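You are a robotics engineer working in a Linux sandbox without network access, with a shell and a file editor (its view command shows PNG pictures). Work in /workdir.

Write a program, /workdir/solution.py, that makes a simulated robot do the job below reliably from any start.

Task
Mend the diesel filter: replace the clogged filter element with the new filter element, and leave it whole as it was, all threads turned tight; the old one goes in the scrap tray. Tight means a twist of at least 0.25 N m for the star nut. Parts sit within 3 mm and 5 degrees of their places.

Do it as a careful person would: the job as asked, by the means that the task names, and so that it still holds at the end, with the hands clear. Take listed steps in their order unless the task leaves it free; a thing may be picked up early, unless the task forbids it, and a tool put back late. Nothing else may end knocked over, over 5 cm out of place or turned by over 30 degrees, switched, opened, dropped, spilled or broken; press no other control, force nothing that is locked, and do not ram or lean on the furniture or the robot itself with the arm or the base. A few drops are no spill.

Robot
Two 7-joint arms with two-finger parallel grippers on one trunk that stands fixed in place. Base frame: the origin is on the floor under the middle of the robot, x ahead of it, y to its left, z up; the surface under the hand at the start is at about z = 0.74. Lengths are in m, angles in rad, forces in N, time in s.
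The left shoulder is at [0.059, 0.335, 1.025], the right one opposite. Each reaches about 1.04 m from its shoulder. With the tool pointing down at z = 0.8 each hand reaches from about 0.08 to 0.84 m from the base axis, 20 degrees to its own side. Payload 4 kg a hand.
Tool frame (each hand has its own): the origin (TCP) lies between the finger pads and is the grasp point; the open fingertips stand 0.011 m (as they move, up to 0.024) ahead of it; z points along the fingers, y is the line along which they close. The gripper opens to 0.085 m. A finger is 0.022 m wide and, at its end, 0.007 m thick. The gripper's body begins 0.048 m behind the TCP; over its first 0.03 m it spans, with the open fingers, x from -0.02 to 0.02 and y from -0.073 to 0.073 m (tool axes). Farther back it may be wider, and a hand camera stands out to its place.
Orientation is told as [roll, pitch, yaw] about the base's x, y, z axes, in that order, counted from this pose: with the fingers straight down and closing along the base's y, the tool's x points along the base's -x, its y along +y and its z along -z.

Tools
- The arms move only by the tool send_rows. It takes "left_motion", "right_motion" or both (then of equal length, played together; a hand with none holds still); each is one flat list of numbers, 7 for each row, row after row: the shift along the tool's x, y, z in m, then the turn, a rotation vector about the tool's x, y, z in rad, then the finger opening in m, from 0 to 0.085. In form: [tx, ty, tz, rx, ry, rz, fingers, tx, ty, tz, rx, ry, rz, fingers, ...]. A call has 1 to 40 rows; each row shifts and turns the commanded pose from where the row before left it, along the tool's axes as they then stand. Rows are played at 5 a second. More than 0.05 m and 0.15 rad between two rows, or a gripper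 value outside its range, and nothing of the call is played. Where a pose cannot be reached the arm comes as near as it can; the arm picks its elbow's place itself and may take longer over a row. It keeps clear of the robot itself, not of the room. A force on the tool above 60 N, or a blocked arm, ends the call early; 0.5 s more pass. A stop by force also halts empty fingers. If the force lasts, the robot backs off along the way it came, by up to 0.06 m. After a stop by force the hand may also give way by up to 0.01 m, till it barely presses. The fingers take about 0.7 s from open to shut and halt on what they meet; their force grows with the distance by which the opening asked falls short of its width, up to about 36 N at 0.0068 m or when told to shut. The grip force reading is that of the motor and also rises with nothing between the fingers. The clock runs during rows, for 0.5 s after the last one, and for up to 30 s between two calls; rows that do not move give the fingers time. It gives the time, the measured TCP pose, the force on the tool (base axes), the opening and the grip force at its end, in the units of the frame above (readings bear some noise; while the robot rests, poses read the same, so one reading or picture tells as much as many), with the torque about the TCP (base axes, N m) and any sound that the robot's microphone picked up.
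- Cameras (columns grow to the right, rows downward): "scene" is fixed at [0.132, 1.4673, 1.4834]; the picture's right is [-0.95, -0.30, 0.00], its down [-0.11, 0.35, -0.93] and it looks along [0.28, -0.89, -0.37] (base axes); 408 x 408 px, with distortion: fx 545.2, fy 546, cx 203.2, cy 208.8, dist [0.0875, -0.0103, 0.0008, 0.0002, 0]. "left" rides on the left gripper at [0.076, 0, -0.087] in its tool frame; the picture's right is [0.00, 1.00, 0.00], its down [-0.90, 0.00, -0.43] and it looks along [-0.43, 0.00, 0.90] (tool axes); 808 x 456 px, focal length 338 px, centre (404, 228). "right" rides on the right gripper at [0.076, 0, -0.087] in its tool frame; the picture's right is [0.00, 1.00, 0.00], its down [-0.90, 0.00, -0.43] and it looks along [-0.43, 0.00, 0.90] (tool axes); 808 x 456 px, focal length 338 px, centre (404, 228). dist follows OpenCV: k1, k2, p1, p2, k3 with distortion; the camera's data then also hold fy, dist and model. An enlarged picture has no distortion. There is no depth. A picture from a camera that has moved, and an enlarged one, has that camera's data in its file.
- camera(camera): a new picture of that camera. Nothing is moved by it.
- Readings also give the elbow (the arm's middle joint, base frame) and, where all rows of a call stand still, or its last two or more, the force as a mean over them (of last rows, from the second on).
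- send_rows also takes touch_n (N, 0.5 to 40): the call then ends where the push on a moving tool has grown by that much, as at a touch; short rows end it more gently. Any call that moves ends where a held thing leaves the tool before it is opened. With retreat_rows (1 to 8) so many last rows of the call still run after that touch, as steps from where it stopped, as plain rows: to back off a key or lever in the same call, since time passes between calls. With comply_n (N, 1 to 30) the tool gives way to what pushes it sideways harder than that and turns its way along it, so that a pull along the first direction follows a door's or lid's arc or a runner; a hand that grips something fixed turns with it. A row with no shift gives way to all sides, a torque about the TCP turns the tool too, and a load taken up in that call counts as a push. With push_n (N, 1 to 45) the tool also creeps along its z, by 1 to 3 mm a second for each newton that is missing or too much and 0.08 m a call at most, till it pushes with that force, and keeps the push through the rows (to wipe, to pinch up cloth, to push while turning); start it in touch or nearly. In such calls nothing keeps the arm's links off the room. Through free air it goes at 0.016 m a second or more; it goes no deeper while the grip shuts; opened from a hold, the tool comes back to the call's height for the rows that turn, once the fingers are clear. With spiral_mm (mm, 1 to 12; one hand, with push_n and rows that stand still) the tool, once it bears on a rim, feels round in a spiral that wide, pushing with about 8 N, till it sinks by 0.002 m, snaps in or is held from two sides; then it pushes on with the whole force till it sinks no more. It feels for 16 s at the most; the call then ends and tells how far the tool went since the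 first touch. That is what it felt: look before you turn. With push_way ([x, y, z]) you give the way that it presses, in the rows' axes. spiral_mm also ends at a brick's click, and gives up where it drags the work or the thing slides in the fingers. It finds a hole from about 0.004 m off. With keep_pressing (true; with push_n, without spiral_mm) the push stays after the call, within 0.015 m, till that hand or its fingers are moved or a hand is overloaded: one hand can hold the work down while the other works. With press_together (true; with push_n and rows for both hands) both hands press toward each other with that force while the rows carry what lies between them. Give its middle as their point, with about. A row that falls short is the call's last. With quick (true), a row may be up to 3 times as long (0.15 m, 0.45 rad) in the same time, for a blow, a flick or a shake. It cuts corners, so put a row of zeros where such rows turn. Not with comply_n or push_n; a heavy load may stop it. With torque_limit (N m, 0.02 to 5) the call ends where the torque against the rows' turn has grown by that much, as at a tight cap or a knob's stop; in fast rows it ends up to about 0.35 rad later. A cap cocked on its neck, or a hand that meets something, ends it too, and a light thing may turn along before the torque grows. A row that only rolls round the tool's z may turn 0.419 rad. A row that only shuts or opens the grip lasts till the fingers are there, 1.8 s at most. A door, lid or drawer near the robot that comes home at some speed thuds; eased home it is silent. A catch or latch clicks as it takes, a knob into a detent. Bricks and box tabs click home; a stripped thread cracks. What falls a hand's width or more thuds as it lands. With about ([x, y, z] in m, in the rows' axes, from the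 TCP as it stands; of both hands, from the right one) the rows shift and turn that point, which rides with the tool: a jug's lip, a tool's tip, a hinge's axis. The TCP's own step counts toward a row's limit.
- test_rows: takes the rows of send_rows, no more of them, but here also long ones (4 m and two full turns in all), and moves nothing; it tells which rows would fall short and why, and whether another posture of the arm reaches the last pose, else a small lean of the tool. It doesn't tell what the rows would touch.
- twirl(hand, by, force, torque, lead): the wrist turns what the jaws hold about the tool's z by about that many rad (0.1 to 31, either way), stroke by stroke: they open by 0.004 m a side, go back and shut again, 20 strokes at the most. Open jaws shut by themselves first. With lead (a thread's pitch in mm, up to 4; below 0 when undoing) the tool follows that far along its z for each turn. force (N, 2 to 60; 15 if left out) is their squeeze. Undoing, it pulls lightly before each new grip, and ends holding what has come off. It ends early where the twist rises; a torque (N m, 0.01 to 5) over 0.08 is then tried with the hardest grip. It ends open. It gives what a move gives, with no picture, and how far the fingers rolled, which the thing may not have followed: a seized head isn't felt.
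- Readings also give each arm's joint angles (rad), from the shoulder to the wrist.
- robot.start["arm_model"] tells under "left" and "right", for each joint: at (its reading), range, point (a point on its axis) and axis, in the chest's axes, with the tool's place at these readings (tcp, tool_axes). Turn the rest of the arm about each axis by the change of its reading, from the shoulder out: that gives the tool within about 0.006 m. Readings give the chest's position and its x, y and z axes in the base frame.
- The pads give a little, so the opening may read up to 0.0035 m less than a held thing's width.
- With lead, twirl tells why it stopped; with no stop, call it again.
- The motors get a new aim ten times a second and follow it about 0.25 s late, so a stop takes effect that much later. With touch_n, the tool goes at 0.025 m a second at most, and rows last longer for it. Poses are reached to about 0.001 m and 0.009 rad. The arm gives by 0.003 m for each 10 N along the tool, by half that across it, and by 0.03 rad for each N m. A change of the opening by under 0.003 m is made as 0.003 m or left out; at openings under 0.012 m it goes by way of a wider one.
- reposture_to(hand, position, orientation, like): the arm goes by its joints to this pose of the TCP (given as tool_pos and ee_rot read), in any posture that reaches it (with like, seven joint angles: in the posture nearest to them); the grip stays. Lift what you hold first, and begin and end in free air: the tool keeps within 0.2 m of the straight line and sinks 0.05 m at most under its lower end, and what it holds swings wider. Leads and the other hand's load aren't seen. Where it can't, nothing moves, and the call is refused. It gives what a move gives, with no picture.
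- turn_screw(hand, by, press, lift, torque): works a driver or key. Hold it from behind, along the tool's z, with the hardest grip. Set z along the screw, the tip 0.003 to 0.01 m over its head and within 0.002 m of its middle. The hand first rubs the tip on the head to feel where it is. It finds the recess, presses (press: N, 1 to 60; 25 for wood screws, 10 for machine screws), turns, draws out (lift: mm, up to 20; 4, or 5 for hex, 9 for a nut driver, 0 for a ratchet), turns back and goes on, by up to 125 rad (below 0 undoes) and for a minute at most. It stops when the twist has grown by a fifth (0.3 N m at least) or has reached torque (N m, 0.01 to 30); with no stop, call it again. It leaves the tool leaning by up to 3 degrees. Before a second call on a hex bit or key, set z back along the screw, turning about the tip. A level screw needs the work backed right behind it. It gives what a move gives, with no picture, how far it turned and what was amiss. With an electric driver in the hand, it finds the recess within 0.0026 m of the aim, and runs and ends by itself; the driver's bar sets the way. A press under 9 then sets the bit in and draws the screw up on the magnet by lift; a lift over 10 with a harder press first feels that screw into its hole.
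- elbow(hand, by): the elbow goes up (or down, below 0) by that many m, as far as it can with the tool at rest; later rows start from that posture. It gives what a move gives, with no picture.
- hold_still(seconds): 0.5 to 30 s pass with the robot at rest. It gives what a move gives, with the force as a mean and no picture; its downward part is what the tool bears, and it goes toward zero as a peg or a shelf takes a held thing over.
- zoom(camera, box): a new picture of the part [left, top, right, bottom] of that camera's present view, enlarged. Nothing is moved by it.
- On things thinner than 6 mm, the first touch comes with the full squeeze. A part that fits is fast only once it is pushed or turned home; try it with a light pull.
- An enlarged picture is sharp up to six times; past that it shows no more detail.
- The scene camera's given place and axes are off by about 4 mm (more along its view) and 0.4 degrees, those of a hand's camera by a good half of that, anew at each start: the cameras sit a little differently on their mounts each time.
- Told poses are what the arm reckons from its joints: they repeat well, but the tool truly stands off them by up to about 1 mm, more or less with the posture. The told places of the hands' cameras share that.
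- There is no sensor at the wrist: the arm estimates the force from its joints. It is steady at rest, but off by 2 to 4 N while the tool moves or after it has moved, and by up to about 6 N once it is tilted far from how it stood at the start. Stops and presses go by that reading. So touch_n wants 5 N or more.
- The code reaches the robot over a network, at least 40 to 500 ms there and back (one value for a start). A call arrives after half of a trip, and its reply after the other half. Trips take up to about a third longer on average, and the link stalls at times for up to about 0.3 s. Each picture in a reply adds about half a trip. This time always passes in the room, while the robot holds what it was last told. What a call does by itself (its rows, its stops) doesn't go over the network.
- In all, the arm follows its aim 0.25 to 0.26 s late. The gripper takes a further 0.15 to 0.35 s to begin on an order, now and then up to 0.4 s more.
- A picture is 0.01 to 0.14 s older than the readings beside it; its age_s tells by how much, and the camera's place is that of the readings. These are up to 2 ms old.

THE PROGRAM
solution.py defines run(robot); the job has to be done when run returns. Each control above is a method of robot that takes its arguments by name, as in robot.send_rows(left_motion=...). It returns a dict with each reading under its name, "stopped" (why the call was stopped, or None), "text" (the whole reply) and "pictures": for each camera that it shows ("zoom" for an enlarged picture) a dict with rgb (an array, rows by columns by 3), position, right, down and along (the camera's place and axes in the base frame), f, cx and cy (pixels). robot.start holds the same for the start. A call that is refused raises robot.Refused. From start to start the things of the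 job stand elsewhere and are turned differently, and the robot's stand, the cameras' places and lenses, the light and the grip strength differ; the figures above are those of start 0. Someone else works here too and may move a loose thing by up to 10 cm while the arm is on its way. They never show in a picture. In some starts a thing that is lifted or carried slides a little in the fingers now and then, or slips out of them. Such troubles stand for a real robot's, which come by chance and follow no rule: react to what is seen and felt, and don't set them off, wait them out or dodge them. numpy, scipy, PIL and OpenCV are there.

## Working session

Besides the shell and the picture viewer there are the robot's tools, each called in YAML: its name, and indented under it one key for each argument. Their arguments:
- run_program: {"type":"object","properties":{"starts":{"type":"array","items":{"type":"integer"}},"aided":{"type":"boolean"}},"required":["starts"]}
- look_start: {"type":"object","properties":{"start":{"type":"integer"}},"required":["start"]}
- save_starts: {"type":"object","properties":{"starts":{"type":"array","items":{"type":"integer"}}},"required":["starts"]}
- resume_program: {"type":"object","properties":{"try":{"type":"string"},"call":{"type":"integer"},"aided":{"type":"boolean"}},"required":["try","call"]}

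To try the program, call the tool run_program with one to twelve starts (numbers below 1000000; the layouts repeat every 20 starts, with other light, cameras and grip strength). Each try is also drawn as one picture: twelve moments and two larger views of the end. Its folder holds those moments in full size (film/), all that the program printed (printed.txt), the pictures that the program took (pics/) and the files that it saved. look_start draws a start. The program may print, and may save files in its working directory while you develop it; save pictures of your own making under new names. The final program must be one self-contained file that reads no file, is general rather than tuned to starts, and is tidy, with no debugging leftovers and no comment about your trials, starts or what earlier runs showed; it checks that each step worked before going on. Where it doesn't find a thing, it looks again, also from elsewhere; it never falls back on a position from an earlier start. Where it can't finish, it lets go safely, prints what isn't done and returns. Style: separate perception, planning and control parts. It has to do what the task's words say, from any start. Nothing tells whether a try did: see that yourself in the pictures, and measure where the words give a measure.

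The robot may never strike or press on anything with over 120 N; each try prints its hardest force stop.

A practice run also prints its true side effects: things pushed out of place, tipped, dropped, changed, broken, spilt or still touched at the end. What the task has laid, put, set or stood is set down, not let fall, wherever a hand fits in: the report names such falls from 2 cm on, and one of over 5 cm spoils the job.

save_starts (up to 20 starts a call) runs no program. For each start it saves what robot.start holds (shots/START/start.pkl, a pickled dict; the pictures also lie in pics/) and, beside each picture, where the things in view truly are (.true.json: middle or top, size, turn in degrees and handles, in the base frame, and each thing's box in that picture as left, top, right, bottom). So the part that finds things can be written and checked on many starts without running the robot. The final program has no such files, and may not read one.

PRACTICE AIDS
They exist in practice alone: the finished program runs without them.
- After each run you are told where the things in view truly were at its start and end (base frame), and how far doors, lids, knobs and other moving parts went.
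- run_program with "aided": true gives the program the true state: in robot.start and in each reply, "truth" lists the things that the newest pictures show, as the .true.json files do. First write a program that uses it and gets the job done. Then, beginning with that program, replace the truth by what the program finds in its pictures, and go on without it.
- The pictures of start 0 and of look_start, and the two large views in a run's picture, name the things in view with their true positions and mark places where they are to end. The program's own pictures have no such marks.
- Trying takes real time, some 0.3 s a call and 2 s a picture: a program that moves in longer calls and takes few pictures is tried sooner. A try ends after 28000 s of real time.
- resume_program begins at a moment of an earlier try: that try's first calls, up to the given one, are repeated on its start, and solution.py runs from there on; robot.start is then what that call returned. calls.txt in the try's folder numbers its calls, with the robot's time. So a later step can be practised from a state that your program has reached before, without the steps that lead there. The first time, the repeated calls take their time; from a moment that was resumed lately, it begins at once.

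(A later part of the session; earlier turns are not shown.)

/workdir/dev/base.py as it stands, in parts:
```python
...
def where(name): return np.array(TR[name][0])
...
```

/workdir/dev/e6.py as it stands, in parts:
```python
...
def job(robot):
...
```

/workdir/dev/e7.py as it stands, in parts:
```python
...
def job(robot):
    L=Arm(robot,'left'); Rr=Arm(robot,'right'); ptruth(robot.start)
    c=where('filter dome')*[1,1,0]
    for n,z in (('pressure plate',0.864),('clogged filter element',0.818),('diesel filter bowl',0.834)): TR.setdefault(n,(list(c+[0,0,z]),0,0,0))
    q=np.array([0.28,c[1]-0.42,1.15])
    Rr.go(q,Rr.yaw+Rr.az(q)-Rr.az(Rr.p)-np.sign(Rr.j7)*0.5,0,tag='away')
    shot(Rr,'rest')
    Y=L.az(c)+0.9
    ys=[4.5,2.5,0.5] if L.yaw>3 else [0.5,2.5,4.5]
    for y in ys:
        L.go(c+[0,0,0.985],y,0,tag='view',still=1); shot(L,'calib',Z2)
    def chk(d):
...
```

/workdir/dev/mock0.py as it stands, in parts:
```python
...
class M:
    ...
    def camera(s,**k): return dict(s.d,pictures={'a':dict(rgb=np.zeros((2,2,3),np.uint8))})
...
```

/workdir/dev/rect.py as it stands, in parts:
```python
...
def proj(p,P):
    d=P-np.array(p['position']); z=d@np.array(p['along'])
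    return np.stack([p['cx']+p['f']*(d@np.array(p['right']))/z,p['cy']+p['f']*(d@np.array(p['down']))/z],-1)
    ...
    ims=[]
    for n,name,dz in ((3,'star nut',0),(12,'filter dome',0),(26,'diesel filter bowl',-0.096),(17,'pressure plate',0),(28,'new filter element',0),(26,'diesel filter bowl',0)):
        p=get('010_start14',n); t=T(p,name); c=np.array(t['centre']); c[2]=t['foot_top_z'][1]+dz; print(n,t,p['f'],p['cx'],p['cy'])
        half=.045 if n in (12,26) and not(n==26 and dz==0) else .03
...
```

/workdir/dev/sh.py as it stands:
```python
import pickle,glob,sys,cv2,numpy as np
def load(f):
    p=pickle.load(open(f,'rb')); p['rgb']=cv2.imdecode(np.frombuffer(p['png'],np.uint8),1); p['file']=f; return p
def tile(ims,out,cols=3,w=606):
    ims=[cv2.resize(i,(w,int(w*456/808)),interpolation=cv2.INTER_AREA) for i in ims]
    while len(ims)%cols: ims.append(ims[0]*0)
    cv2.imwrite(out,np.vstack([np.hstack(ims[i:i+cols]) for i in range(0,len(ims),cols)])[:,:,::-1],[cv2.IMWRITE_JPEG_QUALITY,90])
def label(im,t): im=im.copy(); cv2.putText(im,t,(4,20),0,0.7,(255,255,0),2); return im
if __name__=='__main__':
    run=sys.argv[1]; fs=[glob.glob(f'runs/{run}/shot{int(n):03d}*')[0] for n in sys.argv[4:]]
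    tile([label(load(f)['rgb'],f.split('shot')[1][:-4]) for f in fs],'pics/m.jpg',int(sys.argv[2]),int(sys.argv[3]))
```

View /workdir/pics/m.jpg

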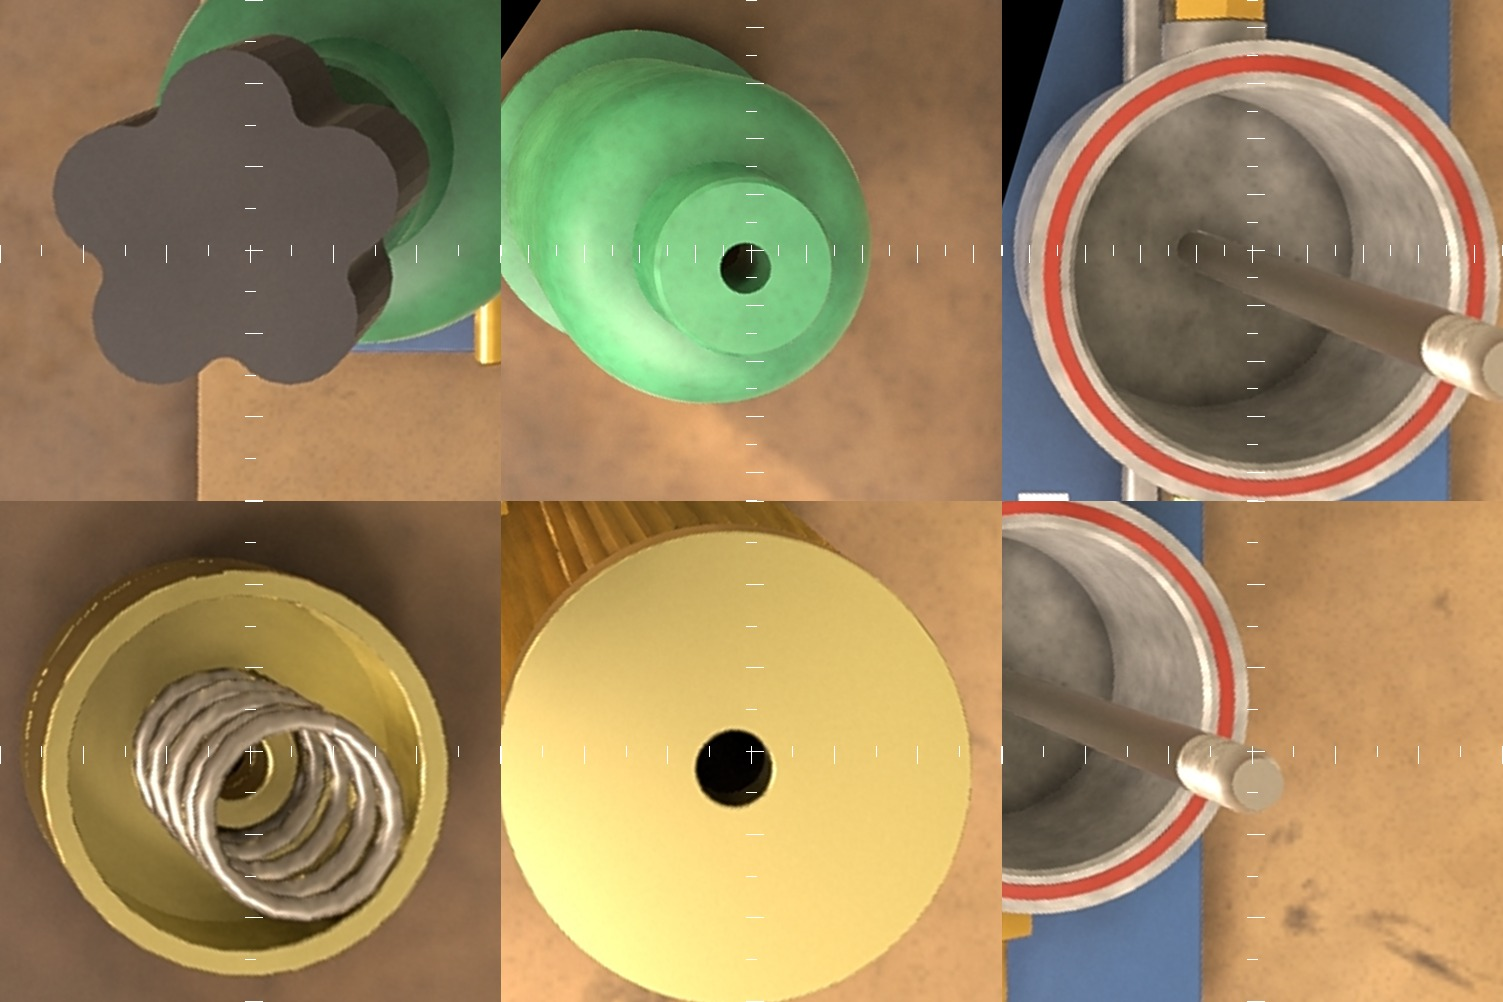

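```bash
cd /workdir; cat > src/a_geometry.py <<'E'
"""Mend the diesel filter: fit the new element and put the clogged one in the scrap tray.

The left arm does the work, guided by its hand camera; the right arm stands aside.
Sections: geometry, part models, perception, planning, control, the job.
Lengths are in metres and angles in radians, unless a name says otherwise.
"""
from dataclasses import dataclass

import cv2
import numpy as np
from scipy.optimize import least_squares
from scipy.spatial.transform import Rotation

# ======================================================================================
# Geometry
# ======================================================================================

MM = 0.001
TURN = 2 * np.pi
UP = np.array([0.0, 0.0, 1.0])
TOOL_DOWN = np.diag([-1.0, 1.0, -1.0])


def rotation(vector):
    return Rotation.from_rotvec(vector).as_matrix()


def rotation_vector(matrix):
    return Rotation.from_matrix(matrix).as_rotvec()


def unit(vectors):
    return vectors / np.maximum(np.linalg.norm(vectors, axis=-1, keepdims=True), 1e-12)


def at_height(point, z):
    return np.array([point[0], point[1], z])


def flat_distance(a, b):
    return float(np.hypot(a[0] - b[0], a[1] - b[1]))


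def nearest_angle(angle, near, period=TURN):
    """The angle that equals `angle` up to whole periods and lies closest to `near`."""
    return angle + period * np.round((near - angle) / period)


class Pose:
    """A place `p` and axes `R`."""

    def __init__(self, p, R=np.eye(3)):
        self.p = np.array(p, float)
        self.R = np.array(R, float)

    @staticmethod
    def upright(p, yaw=0.0):
        return Pose(p, rotation(yaw * UP))

    @staticmethod
    def of_tool(p, yaw, tilt=0.0):
        """Fingers down, then leaned by `tilt` towards the heading `yaw`."""
        return Pose(p, rotation(yaw * UP) @ rotation([0, -tilt, 0]) @ TOOL_DOWN)

    @property
    def yaw(self):
        return float(np.arctan2(-self.R[0, 1], self.R[1, 1]))

    @property
    def lean(self):
        return float(np.arccos(np.clip(abs(self.R[2, 2]), 0, 1)))

    def to_world(self, points):
        return np.asarray(points) @ self.R.T + self.p

    def to_local(self, points):
        return (np.asarray(points) - self.p) @ self.R

    def inverse(self):
        return Pose(-self.p @ self.R, self.R.T)

    def __matmul__(self, other):
        return Pose(self.to_world(other.p), self.R @ other.R)

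    def shifted(self, shift):
        return Pose(self.p + shift, self.R)

    def nudged(self, change):
        """Shifted by change[:3] and turned in place by the rotation vector change[3:]."""
        return Pose(self.p + change[:3], rotation(change[3:]) @ self.R)


E
cat > src/b_models.py <<'E'
# ======================================================================================
# Part models. Figures are in millimetres, from the middle of the part's foot.
# ======================================================================================

def edge_loop(x, y, z, seen="top"):
    """Rows of (point, tangent, facing) along a closed, counter-clockwise outline.

    A sample shows when its facing points to the eye: from above ("top"), where the wall
    of the outline is in sight ("near") or where it is not ("far").
    """
    points = np.column_stack([x, y, np.full(len(x), z)]) * MM
    tangents = unit(np.roll(points, -1, 0) - np.roll(points, 1, 0))
    outward = np.cross(tangents, UP)
    facing = {"top": 0 * outward + UP, "near": outward, "far": -outward}[seen]
    return np.hstack([points, tangents, facing])


def ring(radius, z, seen="top"):
    angles = np.linspace(0, TURN, int(np.clip(2.5 * radius, 24, 80)), endpoint=False)
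    return edge_loop(radius * np.cos(angles), radius * np.sin(angles), z, seen)


def star(z, seen="top"):
    angles = np.linspace(0, TURN, 100, endpoint=False)
    radius = sum(c * np.cos(5 * k * angles) for k, c in enumerate(STAR))
    return edge_loop(radius * np.cos(angles), radius * np.sin(angles), z, seen)


def rectangle(half_x, half_y, z, seen="top"):
    run = np.linspace(-0.88, 0.88, 24)
    one = np.ones_like(run)
    loop = edge_loop(half_x * np.r_[one, -run, -one, run], half_y * np.r_[run, one, -run, -one], z, seen)
    return loop.reshape(4, -1, 9)[:, 1:-1].reshape(-1, 9)


def wall(*profile):
    """A grid of points and normals on the round wall with this rising (radius, z) profile."""
    profile = np.array(profile, float) * MM
    run = np.r_[0, np.cumsum(np.linalg.norm(np.diff(profile, axis=0), axis=1))]
    steps = np.linspace(0, run[-1], max(3, int(run[-1] / (2.5 * MM))))
    radius, z = (np.interp(steps, run, column) for column in profile.T)
    angles = np.linspace(0, TURN, 73)[:, None]
    cos, sin = np.cos(angles), np.sin(angles)
    dr, dz = np.gradient(radius), np.gradient(z)
    return (np.stack([radius * cos, radius * sin, z + 0 * cos], -1),
            unit(np.stack([dz * cos, dz * sin, -dr + 0 * cos], -1)))


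def patch(radii, z):
    """Points on a part's surface at which its colour is read."""
    return np.vstack([ring(radius, z)[::3, :3] for radius in radii])


class Shape:
    """What a camera sees of a part: edges, round walls, and the solid that hides things."""

    def __init__(self, loops, walls=(), solid=((0, 0), (0, 1))):
        self.loops = np.vstack(loops)
        self.walls = list(walls)
        radius, z = np.array(solid, float).T * MM
        self.levels = np.arange(z[0], z[-1] + 0.1 * MM, MM)
        self.radii = np.interp(self.levels, z, radius)

    def edges(self, eye):
        """Points and tangents of the edges that face `eye`, all in the part's frame."""
        loops = self.loops[np.sum(self.loops[:, 6:] * (eye - self.loops[:, :3]), 1) > 0]
        points, tangents = [loops[:, :3]], [loops[:, 3:6]]
        for grid, normals in self.walls:
            facing = np.sum(normals * (eye - grid), -1)
            for a, b in ((np.s_[:-1], np.s_[1:]), (np.s_[:, :-1], np.s_[:, 1:])):
                turns = facing[a] * facing[b] < 0
                share = (facing[a][turns] / (facing[a] - facing[b])[turns])[:, None]
                point = grid[a][turns] * (1 - share) + grid[b][turns] * share
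                normal = normals[a][turns] * (1 - share) + normals[b][turns] * share
                points.append(point)
                tangents.append(unit(np.cross(normal, eye - point)))
        return np.vstack(points), np.vstack(tangents)

    def hides(self, points, eye, margin):
        """Which points the solid, grown by `margin`, hides from `eye` (in the part's frame)."""
        rays = eye - points
        share = (self.levels - points[:, 2:]) / np.where(abs(rays[:, 2:]) < MM, MM, rays[:, 2:])
        off_axis = np.hypot(points[:, :1] + share * rays[:, :1], points[:, 1:2] + share * rays[:, 1:2])
        between = (share * np.linalg.norm(rays, axis=1, keepdims=True) > MM) & (share < 1)
        return np.any(between & (off_axis < self.radii + margin), 1)


E
cat > src/c_perception.py <<'E'
# ======================================================================================
# Perception
# ======================================================================================

@dataclass
class Body:
    """A shape at a pose; `slack` is how far a fit may shift and turn it (0 holds it fixed)."""
    shape: Shape
    pose: Pose
    slack: tuple = (0,) * 6


class View:
    """A picture and its camera. For a hand camera, `tool` and `opening` place the fingers,
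    and `mount` is the camera's shift and turn from its told place, in the tool's axes."""

    def __init__(self, picture, tool=None, opening=0.0, mount=np.zeros(6)):
        self.rgb = cv2.GaussianBlur(picture["rgb"].astype(np.float32), (0, 0), 0.8)
        self.told = Pose(picture["position"], np.column_stack([picture[k] for k in ("right", "down", "along")]))
        self.focal = picture["f"]
        self.centre = np.array([picture["cx"], picture["cy"]])
        self.tool = tool
        self.set_mount(mount)
        self.clear = np.zeros(self.rgb.shape[:2], np.uint8)
        self.clear[3:-3, 3:-3] = 1
        if tool is not None:
            for corners in finger_blocks(opening):
                outline = cv2.convexHull(self.project(tool.to_world(corners)).astype(np.int32))
                cv2.fillConvexPoly(self.clear, outline, 0)

    def camera_with(self, mount):
        if self.tool is None:
            return self.told
        return self.told.nudged((np.reshape(mount, (2, 3)) @ self.tool.R.T).ravel())

    def set_mount(self, mount):
        self.mount = np.array(mount)
        self.camera = self.camera_with(mount)

    def project(self, points, camera=None):
        local = (camera or self.camera).to_local(points)
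        return local[..., :2] / np.maximum(local[..., 2:], 0.01) * self.focal + self.centre

    def pixel_size(self, point):
        return float(np.linalg.norm(point - self.camera.p)) / self.focal

    def shows(self, pixels):
        return sample(self.clear, pixels, cv2.INTER_NEAREST) > 0

    def normals(self, points, tangents):
        along = unit(self.project(points + 0.1 * MM * tangents) - self.project(points))
        return np.stack([-along[..., 1], along[..., 0]], -1)

    def nearest_edges(self, pixels, normals, reach):
        """Offset along each normal to the likeliest edge within `reach` pixels, and its contrast."""
        steps = np.arange(-np.ceil(reach) - 1.5, np.ceil(reach) + 1.6, 0.5)
        colours = sample(self.rgb, pixels[:, None] + steps[:, None] * normals[:, None])
        contrast = np.linalg.norm(colours[:, 2:] - colours[:, :-2], axis=2) / (colours[:, 1:-1].mean(2) + 40)
        before, middle, after = contrast[:, :-2], contrast[:, 1:-1], contrast[:, 2:]
        steps = steps[2:-2]
        merit = (middle >= before) * (middle > after) * middle / (middle + 0.1) * np.exp(-(steps / reach) ** 2)
        best = np.arange(len(pixels)), merit.argmax(1)
        bend = np.minimum(before[best] - 2 * middle[best] + after[best], -1e-6)
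        offsets = steps[best[1]] + np.clip(0.25 * (before[best] - after[best]) / bend, -0.5, 0.5)
        return offsets, middle[best] * (merit[best] > 0)

    def edge_directions(self, blur):
        """Per pixel, the doubled angle of the edge normal as a vector, long for clear edges."""
        smooth = cv2.GaussianBlur(self.rgb, (0, 0), max(0.4, 0.4 * blur))
        dx, dy = (cv2.Sobel(smooth, -1, *order) / (8 * (smooth.mean(2, keepdims=True) + 40))
                  for order in ((1, 0), (0, 1)))
        doubled = np.dstack([(dx * dx - dy * dy).sum(2), (2 * dx * dy).sum(2)])
        doubled /= np.linalg.norm(doubled, axis=2, keepdims=True) + 0.06 ** 2
        return cv2.GaussianBlur(doubled * self.clear[..., None], (0, 0), 0.7 * blur)


def sample(image, pixels, how=cv2.INTER_LINEAR):
    """The image's values at any array of (column, row) places; 0 outside."""
    places = np.asarray(pixels, np.float32).reshape(-1, 2)
    padded = np.pad(places, ((0, 512 - len(places) % 512), (0, 0))).reshape(-1, 512, 2)
    values = cv2.remap(image, padded, None, how).reshape(-1, *image.shape[2:])
    return values[:len(places)].reshape(np.shape(pixels)[:-1] + image.shape[2:])


def finger_blocks(opening):
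    """Corners, in the tool's frame, of the blocks that enclose the fingers and their links."""
    pad = opening / 2 / MM
    tip = 11 + 13 * np.sqrt(max(0.0, 1 - (opening / 0.086) ** 2))
    sections = np.array([(tip + 2, 13, pad - 1, pad + 9), (tip - 14, 13, pad - 1, pad + 16),
                         (tip - 40, 14, pad - 1, pad + 20), (tip - 42, 21, pad - 6, pad + 25),
                         (-55, 22, 0, 75)])
    for side in (1, -1):
        for pair in zip(sections, sections[1:]):
            yield MM * np.array([(x, side * y, z) for z, half, *span in pair for x in (-half, half) for y in span])


def in_sight(points, view, screens):
    """Which points the picture shows, with these bodies in the way."""
    seen = view.shows(view.project(points))
    for screen in screens:
        seen &= ~screen.shape.hides(screen.pose.to_local(points), screen.pose.to_local(view.camera.p), 1.5 * MM)
    return seen


def facing_edges(body, view):
    """The body's edge points and tangents that it doesn't itself hide, in the base frame."""
    eye = body.pose.to_local(view.camera.p)
    points, tangents = body.shape.edges(eye)
    free = ~body.shape.hides(points, eye, -0.5 * MM)
    return body.pose.to_world(points[free]), tangents[free] @ body.pose.R.T


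def match_edges(body, view, screens, reach):
    """Pairs the body's visible edge points with edges of the picture up to `reach` away."""
    points, tangents = facing_edges(body, view)
    seen = in_sight(points, view, screens)
    points, normals = points[seen], view.normals(points[seen], tangents[seen])
    pixels = view.project(points)
    offsets, contrast = view.nearest_edges(pixels, normals, max(2.0, reach / view.pixel_size(body.pose.p)))
    return body.pose.to_local(points), normals, np.sum(pixels * normals, 1) + offsets, offsets, contrast


def fit(bodies, views, screens=(), reaches=(2 * MM, MM, 0.6 * MM), mount_slack=(0,) * 6):
    """Moves the bodies, and the camera's mount if it has slack, onto the pictures' edges."""
    starts = [body.pose for body in bodies]
    mount = views[0].mount
    slack = np.array([body.slack for body in bodies] + [mount_slack], float)

    def changes(scaled):
        change = np.zeros_like(slack)
        change[slack > 0] = scaled * slack[slack > 0]
        return change

    def misfit(scaled):
        change = changes(scaled)
        errors = []
        for index, view, (points, normals, found, _, contrast) in matches:
            pixels = view.project(starts[index].nudged(change[index]).to_world(points),
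                                  view.camera_with(mount + change[-1]))
            error = np.sum(pixels * normals, 1) - found
            errors.append(np.sign(error) * np.sqrt(np.log1p((error / softness) ** 2)) * contrast / (contrast + 0.1))
        return np.concatenate(errors + [scaled])

    scaled = np.zeros(np.count_nonzero(slack))
    for reach in reaches:
        softness = max(0.7, 0.4 * reach / views[0].pixel_size(starts[0].p))
        matches = [(index, view, match_edges(body, view, [*screens, *bodies[:index], *bodies[index + 1:]], reach))
                   for index, body in enumerate(bodies) for view in views]
        scaled = least_squares(misfit, scaled, x_scale="jac", ftol=1e-4, max_nfev=15).x
        change = changes(scaled)
        for body, start, step in zip(bodies, starts, change):
            body.pose = start.nudged(step)
        for view in views:
            view.set_mount(mount + change[-1])


def support(body, view, screens=()):
    """The share of the body's visible edge that the picture confirms, and the share visible."""
    _, _, _, offsets, contrast = match_edges(body, view, screens, MM)
    close = abs(offsets) < max(1.0, 0.35 * MM / view.pixel_size(body.pose.p))
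    confirmed = np.sum(close * np.clip(contrast / 0.06 - 0.5, 0, 1))
    return confirmed / max(len(offsets), 20), len(offsets) / max(len(facing_edges(body, view)[0]), 1)


E
cat > dev/lib.py <<'E'
import sys,glob,pickle,cv2,numpy as np
sys.path.insert(0,'/workdir/dev')
from sh import load
def use(g,*names):
    for n in names: exec(compile(open(glob.glob(f'/workdir/src/{n}_*.py')[0]).read(),n,'exec'),g)
def T(p,n):
    for t in p['truth'] or []:
        if t['name']==n: return t
def get(run,n): return load(glob.glob(f'/workdir/runs/{run}/shot{n:03d}*')[0])
def grid(ims,cols,out='/workdir/pics/m.jpg',w=None):
    ims=[i if w is None else cv2.resize(i,(w,int(w*i.shape[0]/i.shape[1])),interpolation=cv2.INTER_AREA) for i in ims]
    while len(ims)%cols: ims.append(ims[0]*0)
    cv2.imwrite(out,np.vstack([np.hstack(ims[i:i+cols]) for i in range(0,len(ims),cols)])[:,:,::-1],[1,90])
E
cat > dev/geo1.py <<'E'
from lib import *
use(globals(),'a','b','c')
STAR=[19.0,2.8,-0.6]
def mk(p,mount=np.zeros(6)): return View(p,Pose(p['tcp'],p['R']),p['width'],mount)
def draw(p,v,bodies,screens=()):
    im=p['rgb'].copy(); cs,_=cv2.findContours(v.clear,cv2.RETR_LIST,cv2.CHAIN_APPROX_SIMPLE); cv2.drawContours(im,cs,-1,(0,255,255),1)
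    for i,b in enumerate(bodies):
        pts,nm,f,off,con=match_edges(b,v,[*screens,*bodies[:i],*bodies[i+1:]],MM)
        for u,o,c in zip(v.project(b.pose.to_world(pts)),off,con):
            cv2.circle(im,(int(u[0]*16),int(u[1]*16)),20,(0,0,255) if abs(o)<1 and c>.05 else (255,0,255),-1,cv2.LINE_AA,4)
    return im
def domeprof(rb=37.,zs=58.,zt=76.,rn=16.): 
    a=np.linspace(0,np.pi/2,12); return [(rb,8)]+[(rn+(rb-rn)*np.cos(t),zs+(zt-zs)*np.sin(t)) for t in a]
def dome(rb=37.,zs=58.,zt=76.,rf=41.,zf=6.):
    pr=domeprof(rb,zs,zt)
    return Shape([ring(rf,0,'near'),ring(rf,zf,'far'),ring(16,85),ring(4.6,85)],[wall(*pr)],[(rf,0),(rf,zf),(rb,zf+.1)]+pr+[(16,85)])
def nut(): return Shape([star(25)],[],[(8,0),(8,12),(21,12.1),(21,25)])
def base(): return Shape([rectangle(60,85,0,'near'),rectangle(60,85,11,'far')],[],[(38,10),(38,60),(41.5,62),(41.5,69)])
if __name__=='__main__':
    run='010_start14'
    ps=[get(run,n) for n in (2,3,4)]; vs=[mk(p) for p in ps]
    c=np.array([.585,-.03,0])
    B=[Body(base(),Pose(c+[0,0,.752]),(.005,.005,.001,0,0,.02)),Body(dome(),Pose(c+[0,0,.821]),(.005,.005,.001,0,0,0)),Body(nut(),Pose.upright(c+[0,0,.906],-np.pi/2),(.005,.005,.0003,0,0,.2))]
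    fit(B,vs,reaches=np.array([5,4,3,2,1,1,.6])*MM,mount_slack=(.003,)*3+(.005,)*3)
    print(vs[0].mount*1e3); [print(b.pose.p*1e3,b.pose.yaw,[np.round(support(b,v,[o for o in B if o is not b]),2) for v in vs]) for b in B]
    p=get(run,12); v=mk(p,vs[0].mount); t=T(p,'filter dome'); b=Body(dome(),Pose(at_height(t['centre'],.74)),(.005,.005,.001,0,0,0)); fit([b],[v]); print(b.pose.p,t['centre'])
    grid([draw(q,u,B) for q,u in zip(ps,vs)]+[draw(p,v,[b])],2)
E
cd dev; time python geo1.py
```

```text
[ 1.68114744 -3.63351355  0.72090217 -1.5233256  -3.1067789   0.98588758]
[584.91933294 -30.67434575 753.92731387] 0.0007618215408238668 [array([0.97, 0.43]), array([0.92, 0.43]), array([1. , 0.3])]
[581.64361263 -28.22864405 823.56825509] -0.0 [array([0.43, 0.56]), array([0.07, 0.55]), array([0.43, 0.56])]
[585.20266881 -30.66515719 905.58664663] -1.5687031313276942 [array([0.89, 1.  ]), array([0.95, 1.  ]), array([0.76, 1.  ])]
[0.38731425 0.23110656 0.73841736] [0.387, 0.231, 0.782]
real	0m2.450s
user	0m1.852s
sys	0m0.287s
```

View /workdir/pics/m.jpg

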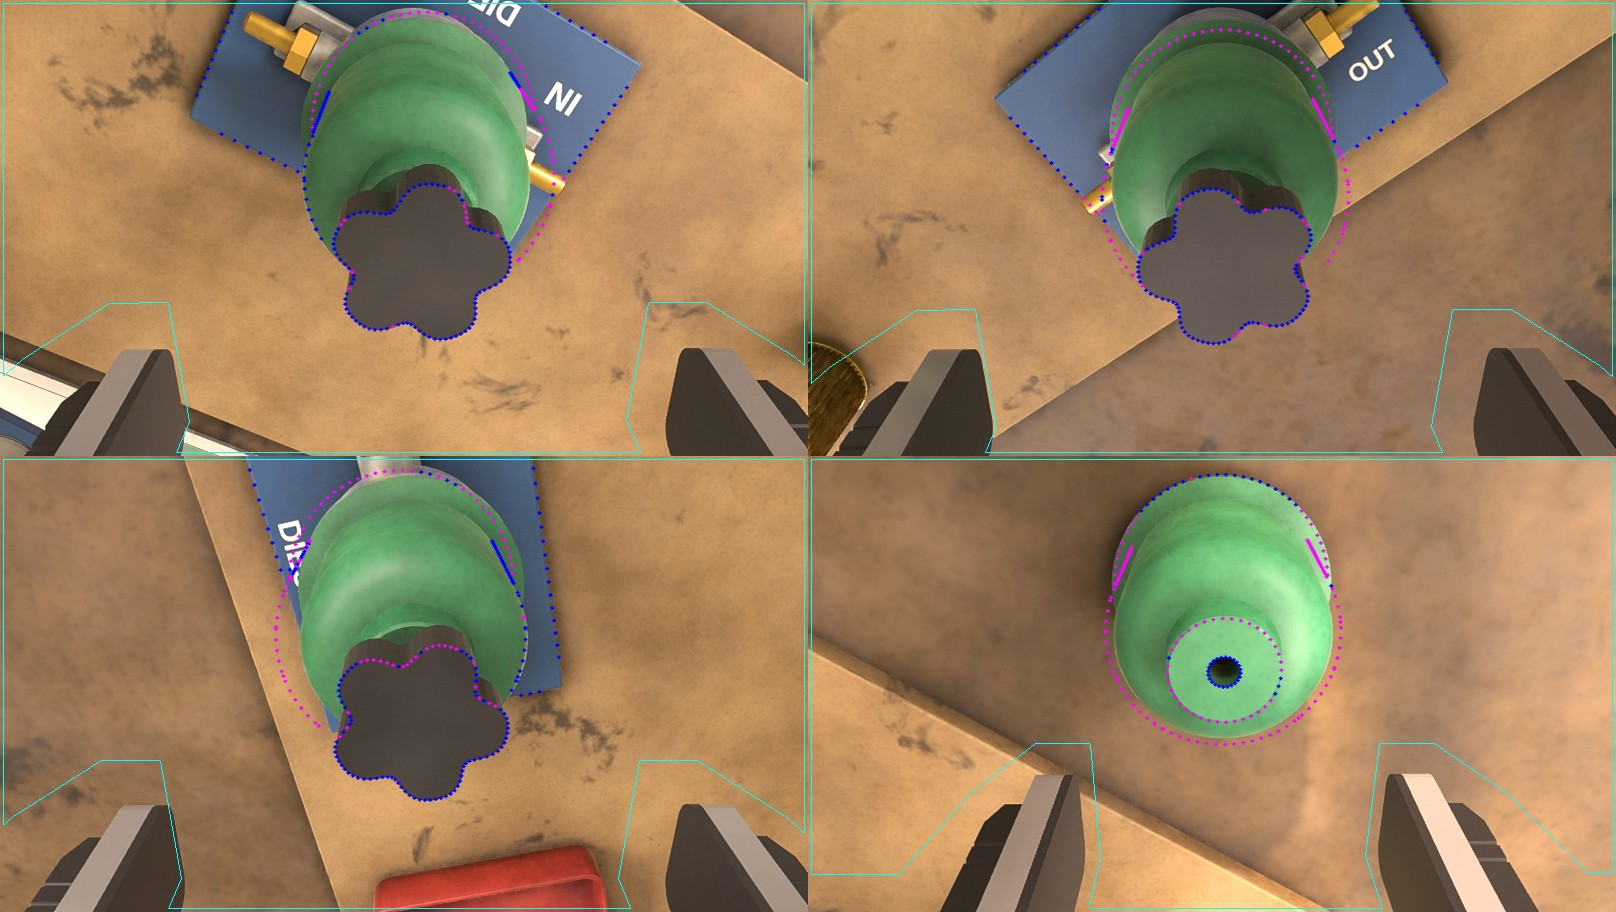

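```bash
cd /workdir/dev; cat > geo2.py <<'E'
from geo1 import *
import geo1,json,os
from scipy.spatial import cKDTree
from scipy.sparse import lil_matrix
G=dict(rb=35.,zs=56.,zt=75.,rf=41.,zf=5.,rn=16.,rh=4.6,zd=85.,s0=19.,s1=2.8,s2=-.6,s3=0.1,s4=0.,zn=25.,bx=60.,by=85.,bz=11.,bx0=60.,by0=85.,
 g0=37.,g1=39.5,ro=41.5,zr=69.,rs=3.,zst=165.,re=28.,rhe=4.6,ze=80.,re0=28.,rp=24.,rpi=21.,zp=13.,rp0=24.)
if os.path.exists('geo.json'): G.update(json.load(open('geo.json')))
def shapes(g):
    geo1.STAR=[g['s%d'%i] for i in range(5)]
    pr=domeprof(g['rb'],g['zs'],g['zt'])
    return dict(dome=Shape([ring(g['rf'],0,'near'),ring(g['rf'],g['zf'],'far'),ring(g['rn'],g['zd']),ring(g['rh'],g['zd'])],[wall(*pr)],[(g['rf'],0),(g['rf'],g['zf']),(g['rb'],g['zf']+.1)]+pr+[(16,84.9)]),
     nut=Shape([star(g['zn'])],[],[(8,0),(8,12),(21,12.1),(21,24)]),
     bowl=Shape([rectangle(g['bx0'],g['by0'],0,'near'),rectangle(g['bx'],g['by'],g['bz'],'far'),ring(g['g0'],g['zr']),ring(g['g1'],g['zr']),ring(g['ro'],g['zr'],'far'),ring(g['rs'],g['zst'])],[],[(38,12),(38,60),(41.5,62),(41.5,68),(4,68.1),(4,164)]),
     el=Shape([ring(g['re'],g['ze']),ring(g['rhe'],g['ze']),ring(g['re0'],0,'near')],[],[(28,0),(28,79)]),
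     plate=Shape([ring(g['rp'],g['zp']),ring(g['rpi'],g['zp']),ring(g['rp0'],0,'near')],[],[(24,0),(24,12),(12,12.1),(12,30)]))
NM={'dome':'filter dome','nut':'star nut','bowl':'diesel filter bowl','plate':'pressure plate','old':'clogged filter element','new':'new filter element'}
groups=[((2,3,4),'bowl dome nut'),((8,9),'bowl dome'),((12,),'dome'),((43,44),'dome'),((7,),'nut'),((51,52),'nut'),((13,14),'bowl plate old'),((17,),'plate'),((35,36),'plate'),((18,19,21),'bowl old'),((26,),'bowl'),((27,28),'new'),((34,),'bowl new'),((42,),'bowl new plate'),((50,),'bowl dome')]
runs=['010_start0','010_start12','010_start14']
S=shapes(G); key=lambda n:'el' if n in('old','new') else n
items=[];mounts=[]
for ri,run in enumerate(runs):
    mount=np.zeros(6)
    for ns,names in groups:
        ps=[get(run,n) for n in ns]; vs=[mk(p,mount) for p in ps]; B=[];tr=[];nm=[]
        for n in names.split():
            t=next((T(p,NM[n]) for p in ps[::-1] if T(p,NM[n])),None)
            if t is None: print('no',run,ns,n); continue
            pos=at_height(t['centre'],t['foot_top_z'][0]); tr.append(pos); nm.append(n)
            if n=='nut': pos[:2]+=0.001*np.array([np.cos(np.radians(t['yaw'])),np.sin(np.radians(t['yaw']))])*-0
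            B.append(Body(S[key(n)],Pose.upright(pos,np.radians(t['yaw']+(90 if n=='bowl' else 0))),(.001,.001,.0004,0,0,.05 if n in('nut','bowl') else 0)))
        if ns[0]==2:
            fit([B[0],B[2]],vs,[B[1]],reaches=np.array([5,4,3,2,1,1])*MM,mount_slack=(.003,)*3+(.005,)*3); mount=vs[0].mount
        fit(B,vs); items.append(dict(ri=ri,ps=ps,vs=vs,B=B,tr=tr,nm=nm,ns=ns))
    mounts.append(mount)
names=list(G)
for it_,reach in enumerate([2.5*MM,1.5*MM,MM,.7*MM,.6*MM]):
    obs=[];col=len(names)+6*len(runs)
    for it in items:
        it['col']=col; col+=4*len(it['B'])
        for v in it['vs']:
            for i,b in enumerate(it['B']):
                pts,n,f,off,con=match_edges(b,v,[o for o in it['B'] if o is not b],reach); k=con>.04
                if k.sum()>3: obs.append((it,v,i,(v.project(b.pose.to_world(pts))+off[:,None]*n)[k],(con/(con+.1))[k],v.project(b.pose.to_world(pts))[k]))
    def state(x):
        g={k:G[k]+x[i] for i,k in enumerate(names)}; m=[mounts[r]+x[len(names)+6*r:][:6]*MM for r in range(len(runs))]
        return g,m
    def pose(x,it,i): d=x[it['col']+4*i:][:4]; return it['B'][i].pose.nudged(np.r_[d[:3]*MM,0,0,d[3]*.02])
    def res(x):
        g,m=state(x); S=shapes(g); out=[]
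        for it,v,i,px,w,p0 in obs:
            P=pose(x,it,i); cam=v.camera_with(m[it['ri']]); a,t=S[key(it['nm'][i])].edges(P.to_local(cam.p))
            u=v.project(P.to_world(a),cam); d=unit(v.project(P.to_world(a+1e-4*t),cam)-u); j=cKDTree(u).query(p0)[1]
            e=(px-u[j])[:,0]*d[j,1]-(px-u[j])[:,1]*d[j,0]; out.append(np.sign(e)*np.sqrt(np.log1p((e/(.7+reach*400))**2))*w*.5)
        for it in items:
            for i in range(len(it['B'])): out.append(np.r_[(pose(x,it,i).p-it['tr'][i])/[.0007,.0007,.0004],x[it['col']+4*i+3]*.1])
        out.append(np.concatenate(m)/np.tile([.003]*3+[.004]*3,len(runs))); out.append(x[:len(names)]/2)
        return np.concatenate(out)
    own={'dome':names[:8],'nut':names[8:14],'bowl':names[14:25],'el':names[25:29],'plate':names[29:]}
    n=len(res(np.zeros(col))); J=lil_matrix((n,col),dtype=int); r=0
    for it,v,i,px,w,_ in obs:
        cs=[names.index(k) for k in own[key(it['nm'][i])]]+list(len(names)+6*it['ri']+np.arange(6))+list(it['col']+4*i+np.arange(4))
        for c in cs: J[r:r+len(px),c]=1
        r+=len(px)
    for it in items:
        for i in range(len(it['B'])): J[r:r+4,it['col']+4*i:it['col']+4*i+4]=1; r+=4
    for k in range(6*len(runs)): J[r,len(names)+k]=1; r+=1
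    for k in range(len(names)): J[r,k]=1; r+=1
    from scipy.optimize._numdiff import approx_derivative
    x=np.zeros(col)
    for _ in range(3):
        f=res(x); A=approx_derivative(res,x,'2-point',abs_step=1e-4,f0=f,sparsity=J).toarray(); A[abs(A)>100]=0
        x=x-np.linalg.solve(A.T@A+1e-3*np.eye(col),A.T@f)
    G,mounts=state(x); S=shapes(G)
    for it in items:
        new=[pose(x,it,i) for i in range(len(it['B']))]
        for b,P,n in zip(it['B'],new,it['nm']): b.pose=P; b.shape=S[key(n)]
        for v in it['vs']: v.set_mount(mounts[it['ri']])
    print(it_,round(float(np.mean(res(x*0)**2)),4),flush=True)
print({k:round(float(v),2) for k,v in G.items()}); json.dump(G,open('geo.json','w')); print(np.round(np.array(mounts)*1e3,2)); pickle.dump(dict(zip(runs,mounts)),open('mounts.pkl','wb'))
for it in items:
    if it['ri']==2: print(it['ns'],[(n,np.round((b.pose.p-t)*1e3,1).tolist(),round(float(support(b,it['vs'][-1],[o for o in it['B'] if o is not b])[0]),2)) for n,b,t in zip(it['nm'],it['B'],it['tr'])])
grid([draw(it['ps'][-1],it['vs'][-1],it['B'])[:400,150:660] for it in items if it['ri']==2 and it['ns'][0] in(2,8,12,13,17,18,26,27,34)],3)
E
time python geo2.py
```

```text
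0 0.0426
1 0.0501
2 0.052
3 0.0402
4 0.0562
{'rb': 34.02, 'zs': 54.64, 'zt': 74.16, 'rf': 41.04, 'zf': 9.37, 'rn': 15.6, 'rh': 4.34, 'zd': 80.7, 's0': 18.74, 's1': 2.74, 's2': -0.47, 's3': 0.05, 's4': -0.01, 'zn': 22.94, 'bx': 60.06, 'by': 85.2, 'bz': 9.67, 'bx0': 59.94, 'by0': 85.0, 'g0': 37.81, 'g1': 38.9, 'ro': 41.56, 'zr': 71.2, 'rs': 3.06, 'zst': 163.83, 're': 28.23, 'rhe': 4.3, 'ze': 77.76, 're0': 28.13, 'rp': 24.15, 'rpi': 21.01, 'zp': 11.21, 'rp0': 23.61}
[[-2.61  2.08  1.66 -4.52 -3.77 -0.39]
 [ 0.92  0.56  2.76 -2.34 -4.53  2.99]
 [ 0.31 -3.24  3.41 -0.82  0.35  3.18]]
(2, 3, 4) [('bowl', [-0.1, -0.4, 0.0], 1.0), ('dome', [0.0, -0.5, -0.1], 0.71), ('nut', [0.2, -0.6, 0.1], 0.75)]
(8, 9) [('bowl', [0.0, -0.2, -0.0], 0.84), ('dome', [0.2, -0.2, 0.1], 0.7)]
(12,) [('dome', [0.0, 0.0, 0.0], 0.81)]
(43, 44) [('dome', [0.1, 0.1, 0.1], 0.83)]
(7,) [('nut', [0.2, -0.4, -0.0], 0.93)]
(51, 52) [('nut', [-0.0, -0.4, 0.0], 0.95)]
(13, 14) [('bowl', [0.2, -0.3, -0.1], 0.51), ('plate', [0.1, -0.3, 0.0], 0.92), ('old', [-0.3, -0.4, -0.1], 0.71)]
(17,) [('plate', [0.3, -0.8, -0.1], 0.87)]
(35, 36) [('plate', [0.4, -0.8, 0.0], 0.87)]
(18, 19, 21) [('bowl', [0.1, -0.4, -0.0], 0.43), ('old', [-0.1, -0.6, 0.0], 0.76)]
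(26,) [('bowl', [0.1, 0.4, -0.0], 0.41)]
(27, 28) [('new', [0.3, -0.6, -0.1], 0.98)]
(34,) [('bowl', [0.0, 0.0, -0.1], 0.53), ('new', [-0.3, -0.2, -0.0], 0.95)]
(42,) [('bowl', [0.3, -0.3, 0.0], 0.55), ('new', [-0.0, -0.6, 0.0], 0.95), ('plate', [-0.1, -0.5, -0.1], 0.82)]
(50,) [('bowl', [0.2, -0.1, 0.1], 0.88), ('dome', [0.1, -0.4, 0.0], 0.73)]
real	0m26.490s
user	0m25.140s
sys	0m1.020s
```

View /workdir/pics/m.jpg

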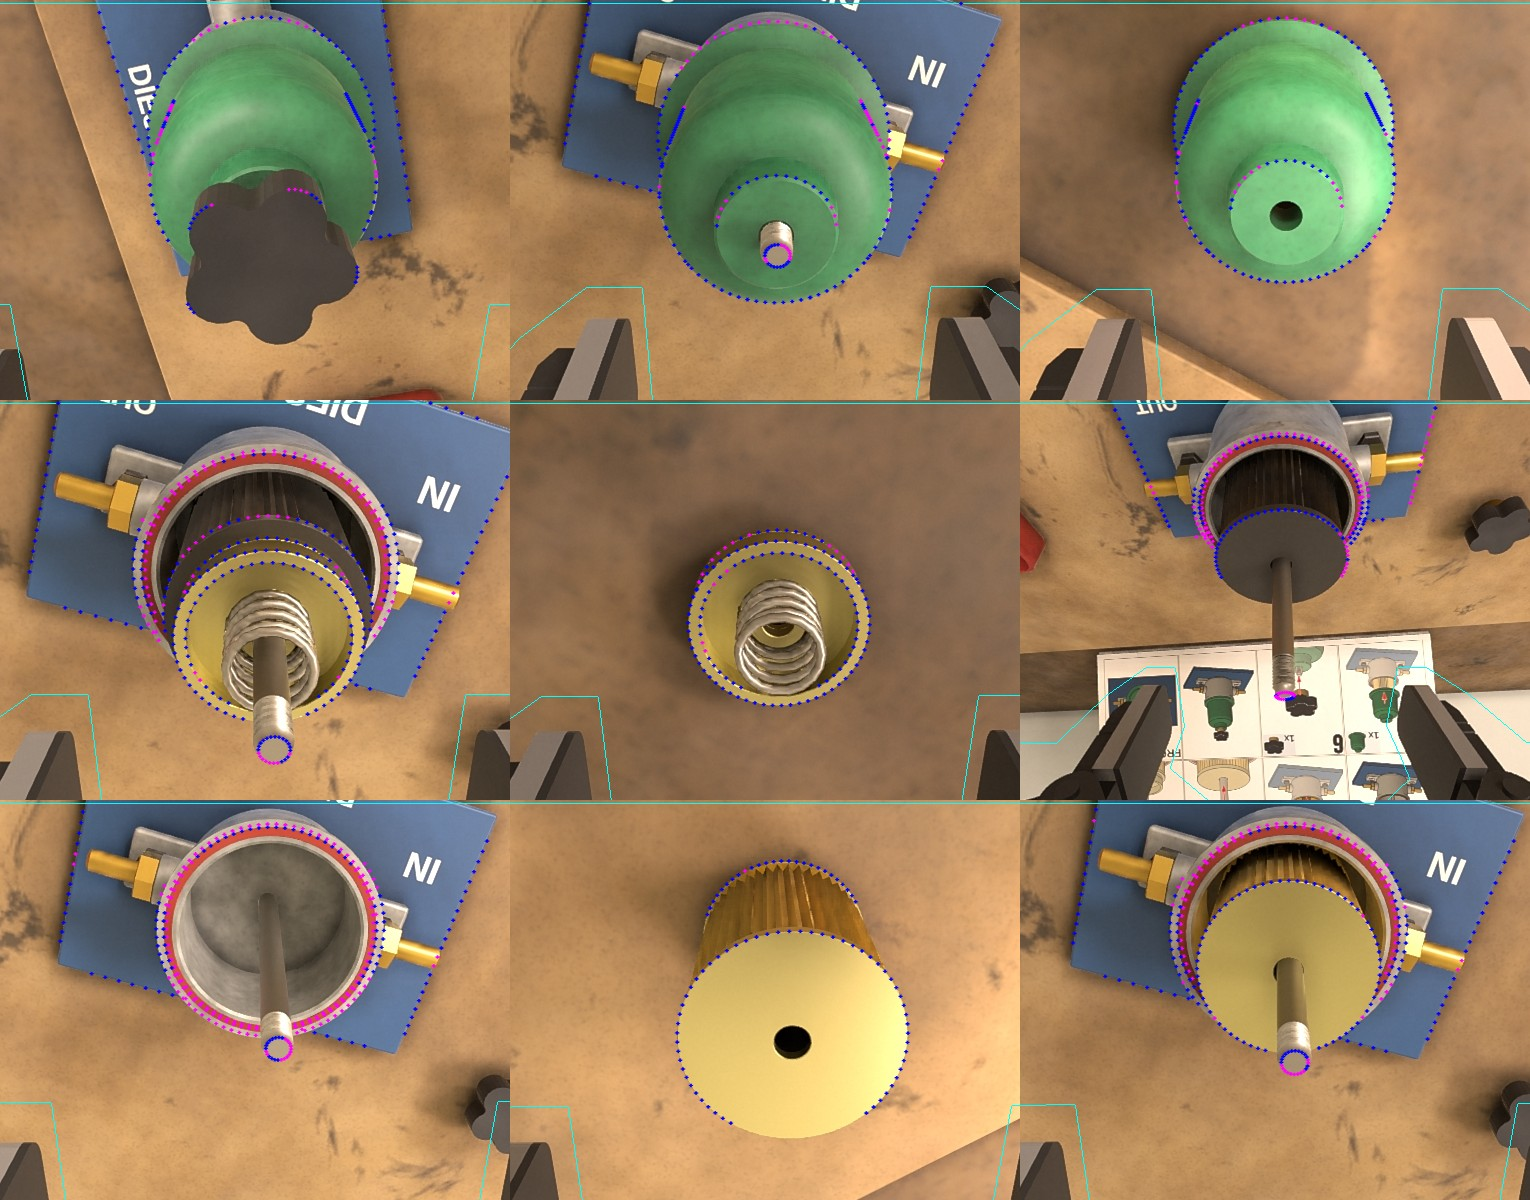

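```bash
cd /workdir/dev; python - <<'E'
import json
G=json.load(open('geo.json')); G.update(zd=85,ze=80,zn=25,zp=13,zst=165,zr=69,g0=36.6,g1=39.3,ro=41.5,rb=33.8,zs=57,zt=76,zf=9,rh=4.6,rhe=4.6,re=28,re0=28,rp=24,rpi=21,rp0=24,bz=12,rn=15.8); json.dump(G,open('geo.json','w'))
s=open('geo2.py').read()
s=s.replace("out.append(x[:len(names)]/2)","out.append(x[:len(names)]/np.array([.003 if k in FIX else .3 for k in names]))").replace("names=list(G)","names=list(G); FIX=sys.argv[1].split()").replace("A[abs(A)>100]=0","A[:-len(names)][abs(A[:-len(names)])>100]=0").replace("[2.5*MM,1.5*MM,MM,.7*MM,.6*MM]","[1.5*MM,MM,MM,.7*MM,.6*MM,.6*MM]").replace("fit(B,vs); items","fit(B,vs,reaches=(1.5*MM,MM)); items")
open('geo2.py','w').write(s)
E
python geo2.py "zd ze zn zp zst"
```

```text
0 0.0547
1 0.0563
2 0.0555
3 0.0538
4 0.056
5 0.0555
{'rb': 33.64, 'zs': 57.05, 'zt': 76.25, 'rf': 40.76, 'zf': 10.42, 'rn': 15.26, 'rh': 4.3, 'zd': 85.0, 's0': 18.62, 's1': 2.68, 's2': -0.56, 's3': 0.13, 's4': -0.01, 'zn': 25.0, 'bx': 60.01, 'by': 84.71, 'bz': 11.7, 'bx0': 59.23, 'by0': 85.0, 'g0': 36.75, 'g1': 39.54, 'ro': 40.89, 'zr': 68.23, 'rs': 3.32, 'zst': 165.0, 're': 27.96, 'rhe': 4.28, 'ze': 80.0, 're0': 27.47, 'rp': 23.94, 'rpi': 20.89, 'zp': 13.0, 'rp0': 23.06}
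[[-3.4   1.82  1.27 -5.52 -3.19  0.14]
 [-0.38  0.14  2.32 -3.47 -2.85  3.62]
 [-0.63 -3.41  2.87 -1.53  1.31  2.73]]
(2, 3, 4) [('bowl', [-0.1, -0.3, 0.0], 0.87), ('dome', [0.0, -0.6, -0.1], 0.74), ('nut', [0.2, -0.6, 0.1], 0.77)]
(8, 9) [('bowl', [-0.1, -0.1, 0.0], 0.81), ('dome', [0.2, -0.3, 0.0], 0.64)]
(12,) [('dome', [0.1, -0.1, 0.0], 0.75)]
(43, 44) [('dome', [0.2, 0.0, 0.1], 0.77)]
(7,) [('nut', [0.1, -0.4, 0.1], 0.95)]
(51, 52) [('nut', [-0.0, -0.4, 0.1], 0.98)]
(13, 14) [('bowl', [0.0, -0.2, -0.1], 0.53), ('plate', [0.3, -0.3, 0.0], 0.97), ('old', [-0.4, -0.6, -0.1], 0.78)]
(17,) [('plate', [0.4, -0.8, -0.1], 0.95)]
(35, 36) [('plate', [0.5, -0.8, 0.1], 0.93)]
(18, 19, 21) [('bowl', [0.1, -0.3, -0.2], 0.35), ('old', [-0.1, -0.6, -0.2], 0.36)]
(26,) [('bowl', [-0.1, 0.6, -0.1], 0.46)]
(27, 28) [('new', [0.4, -0.6, -0.3], 0.92)]
(34,) [('bowl', [-0.3, 0.2, -0.1], 0.51), ('new', [-0.2, -0.2, 0.0], 0.97)]
(42,) [('bowl', [0.1, -0.2, 0.0], 0.53), ('new', [0.0, -0.6, 0.0], 0.95), ('plate', [0.2, -0.6, 0.0], 0.98)]
(50,) [('bowl', [0.1, -0.0, 0.1], 0.88), ('dome', [0.1, -0.6, 0.1], 0.63)]
```

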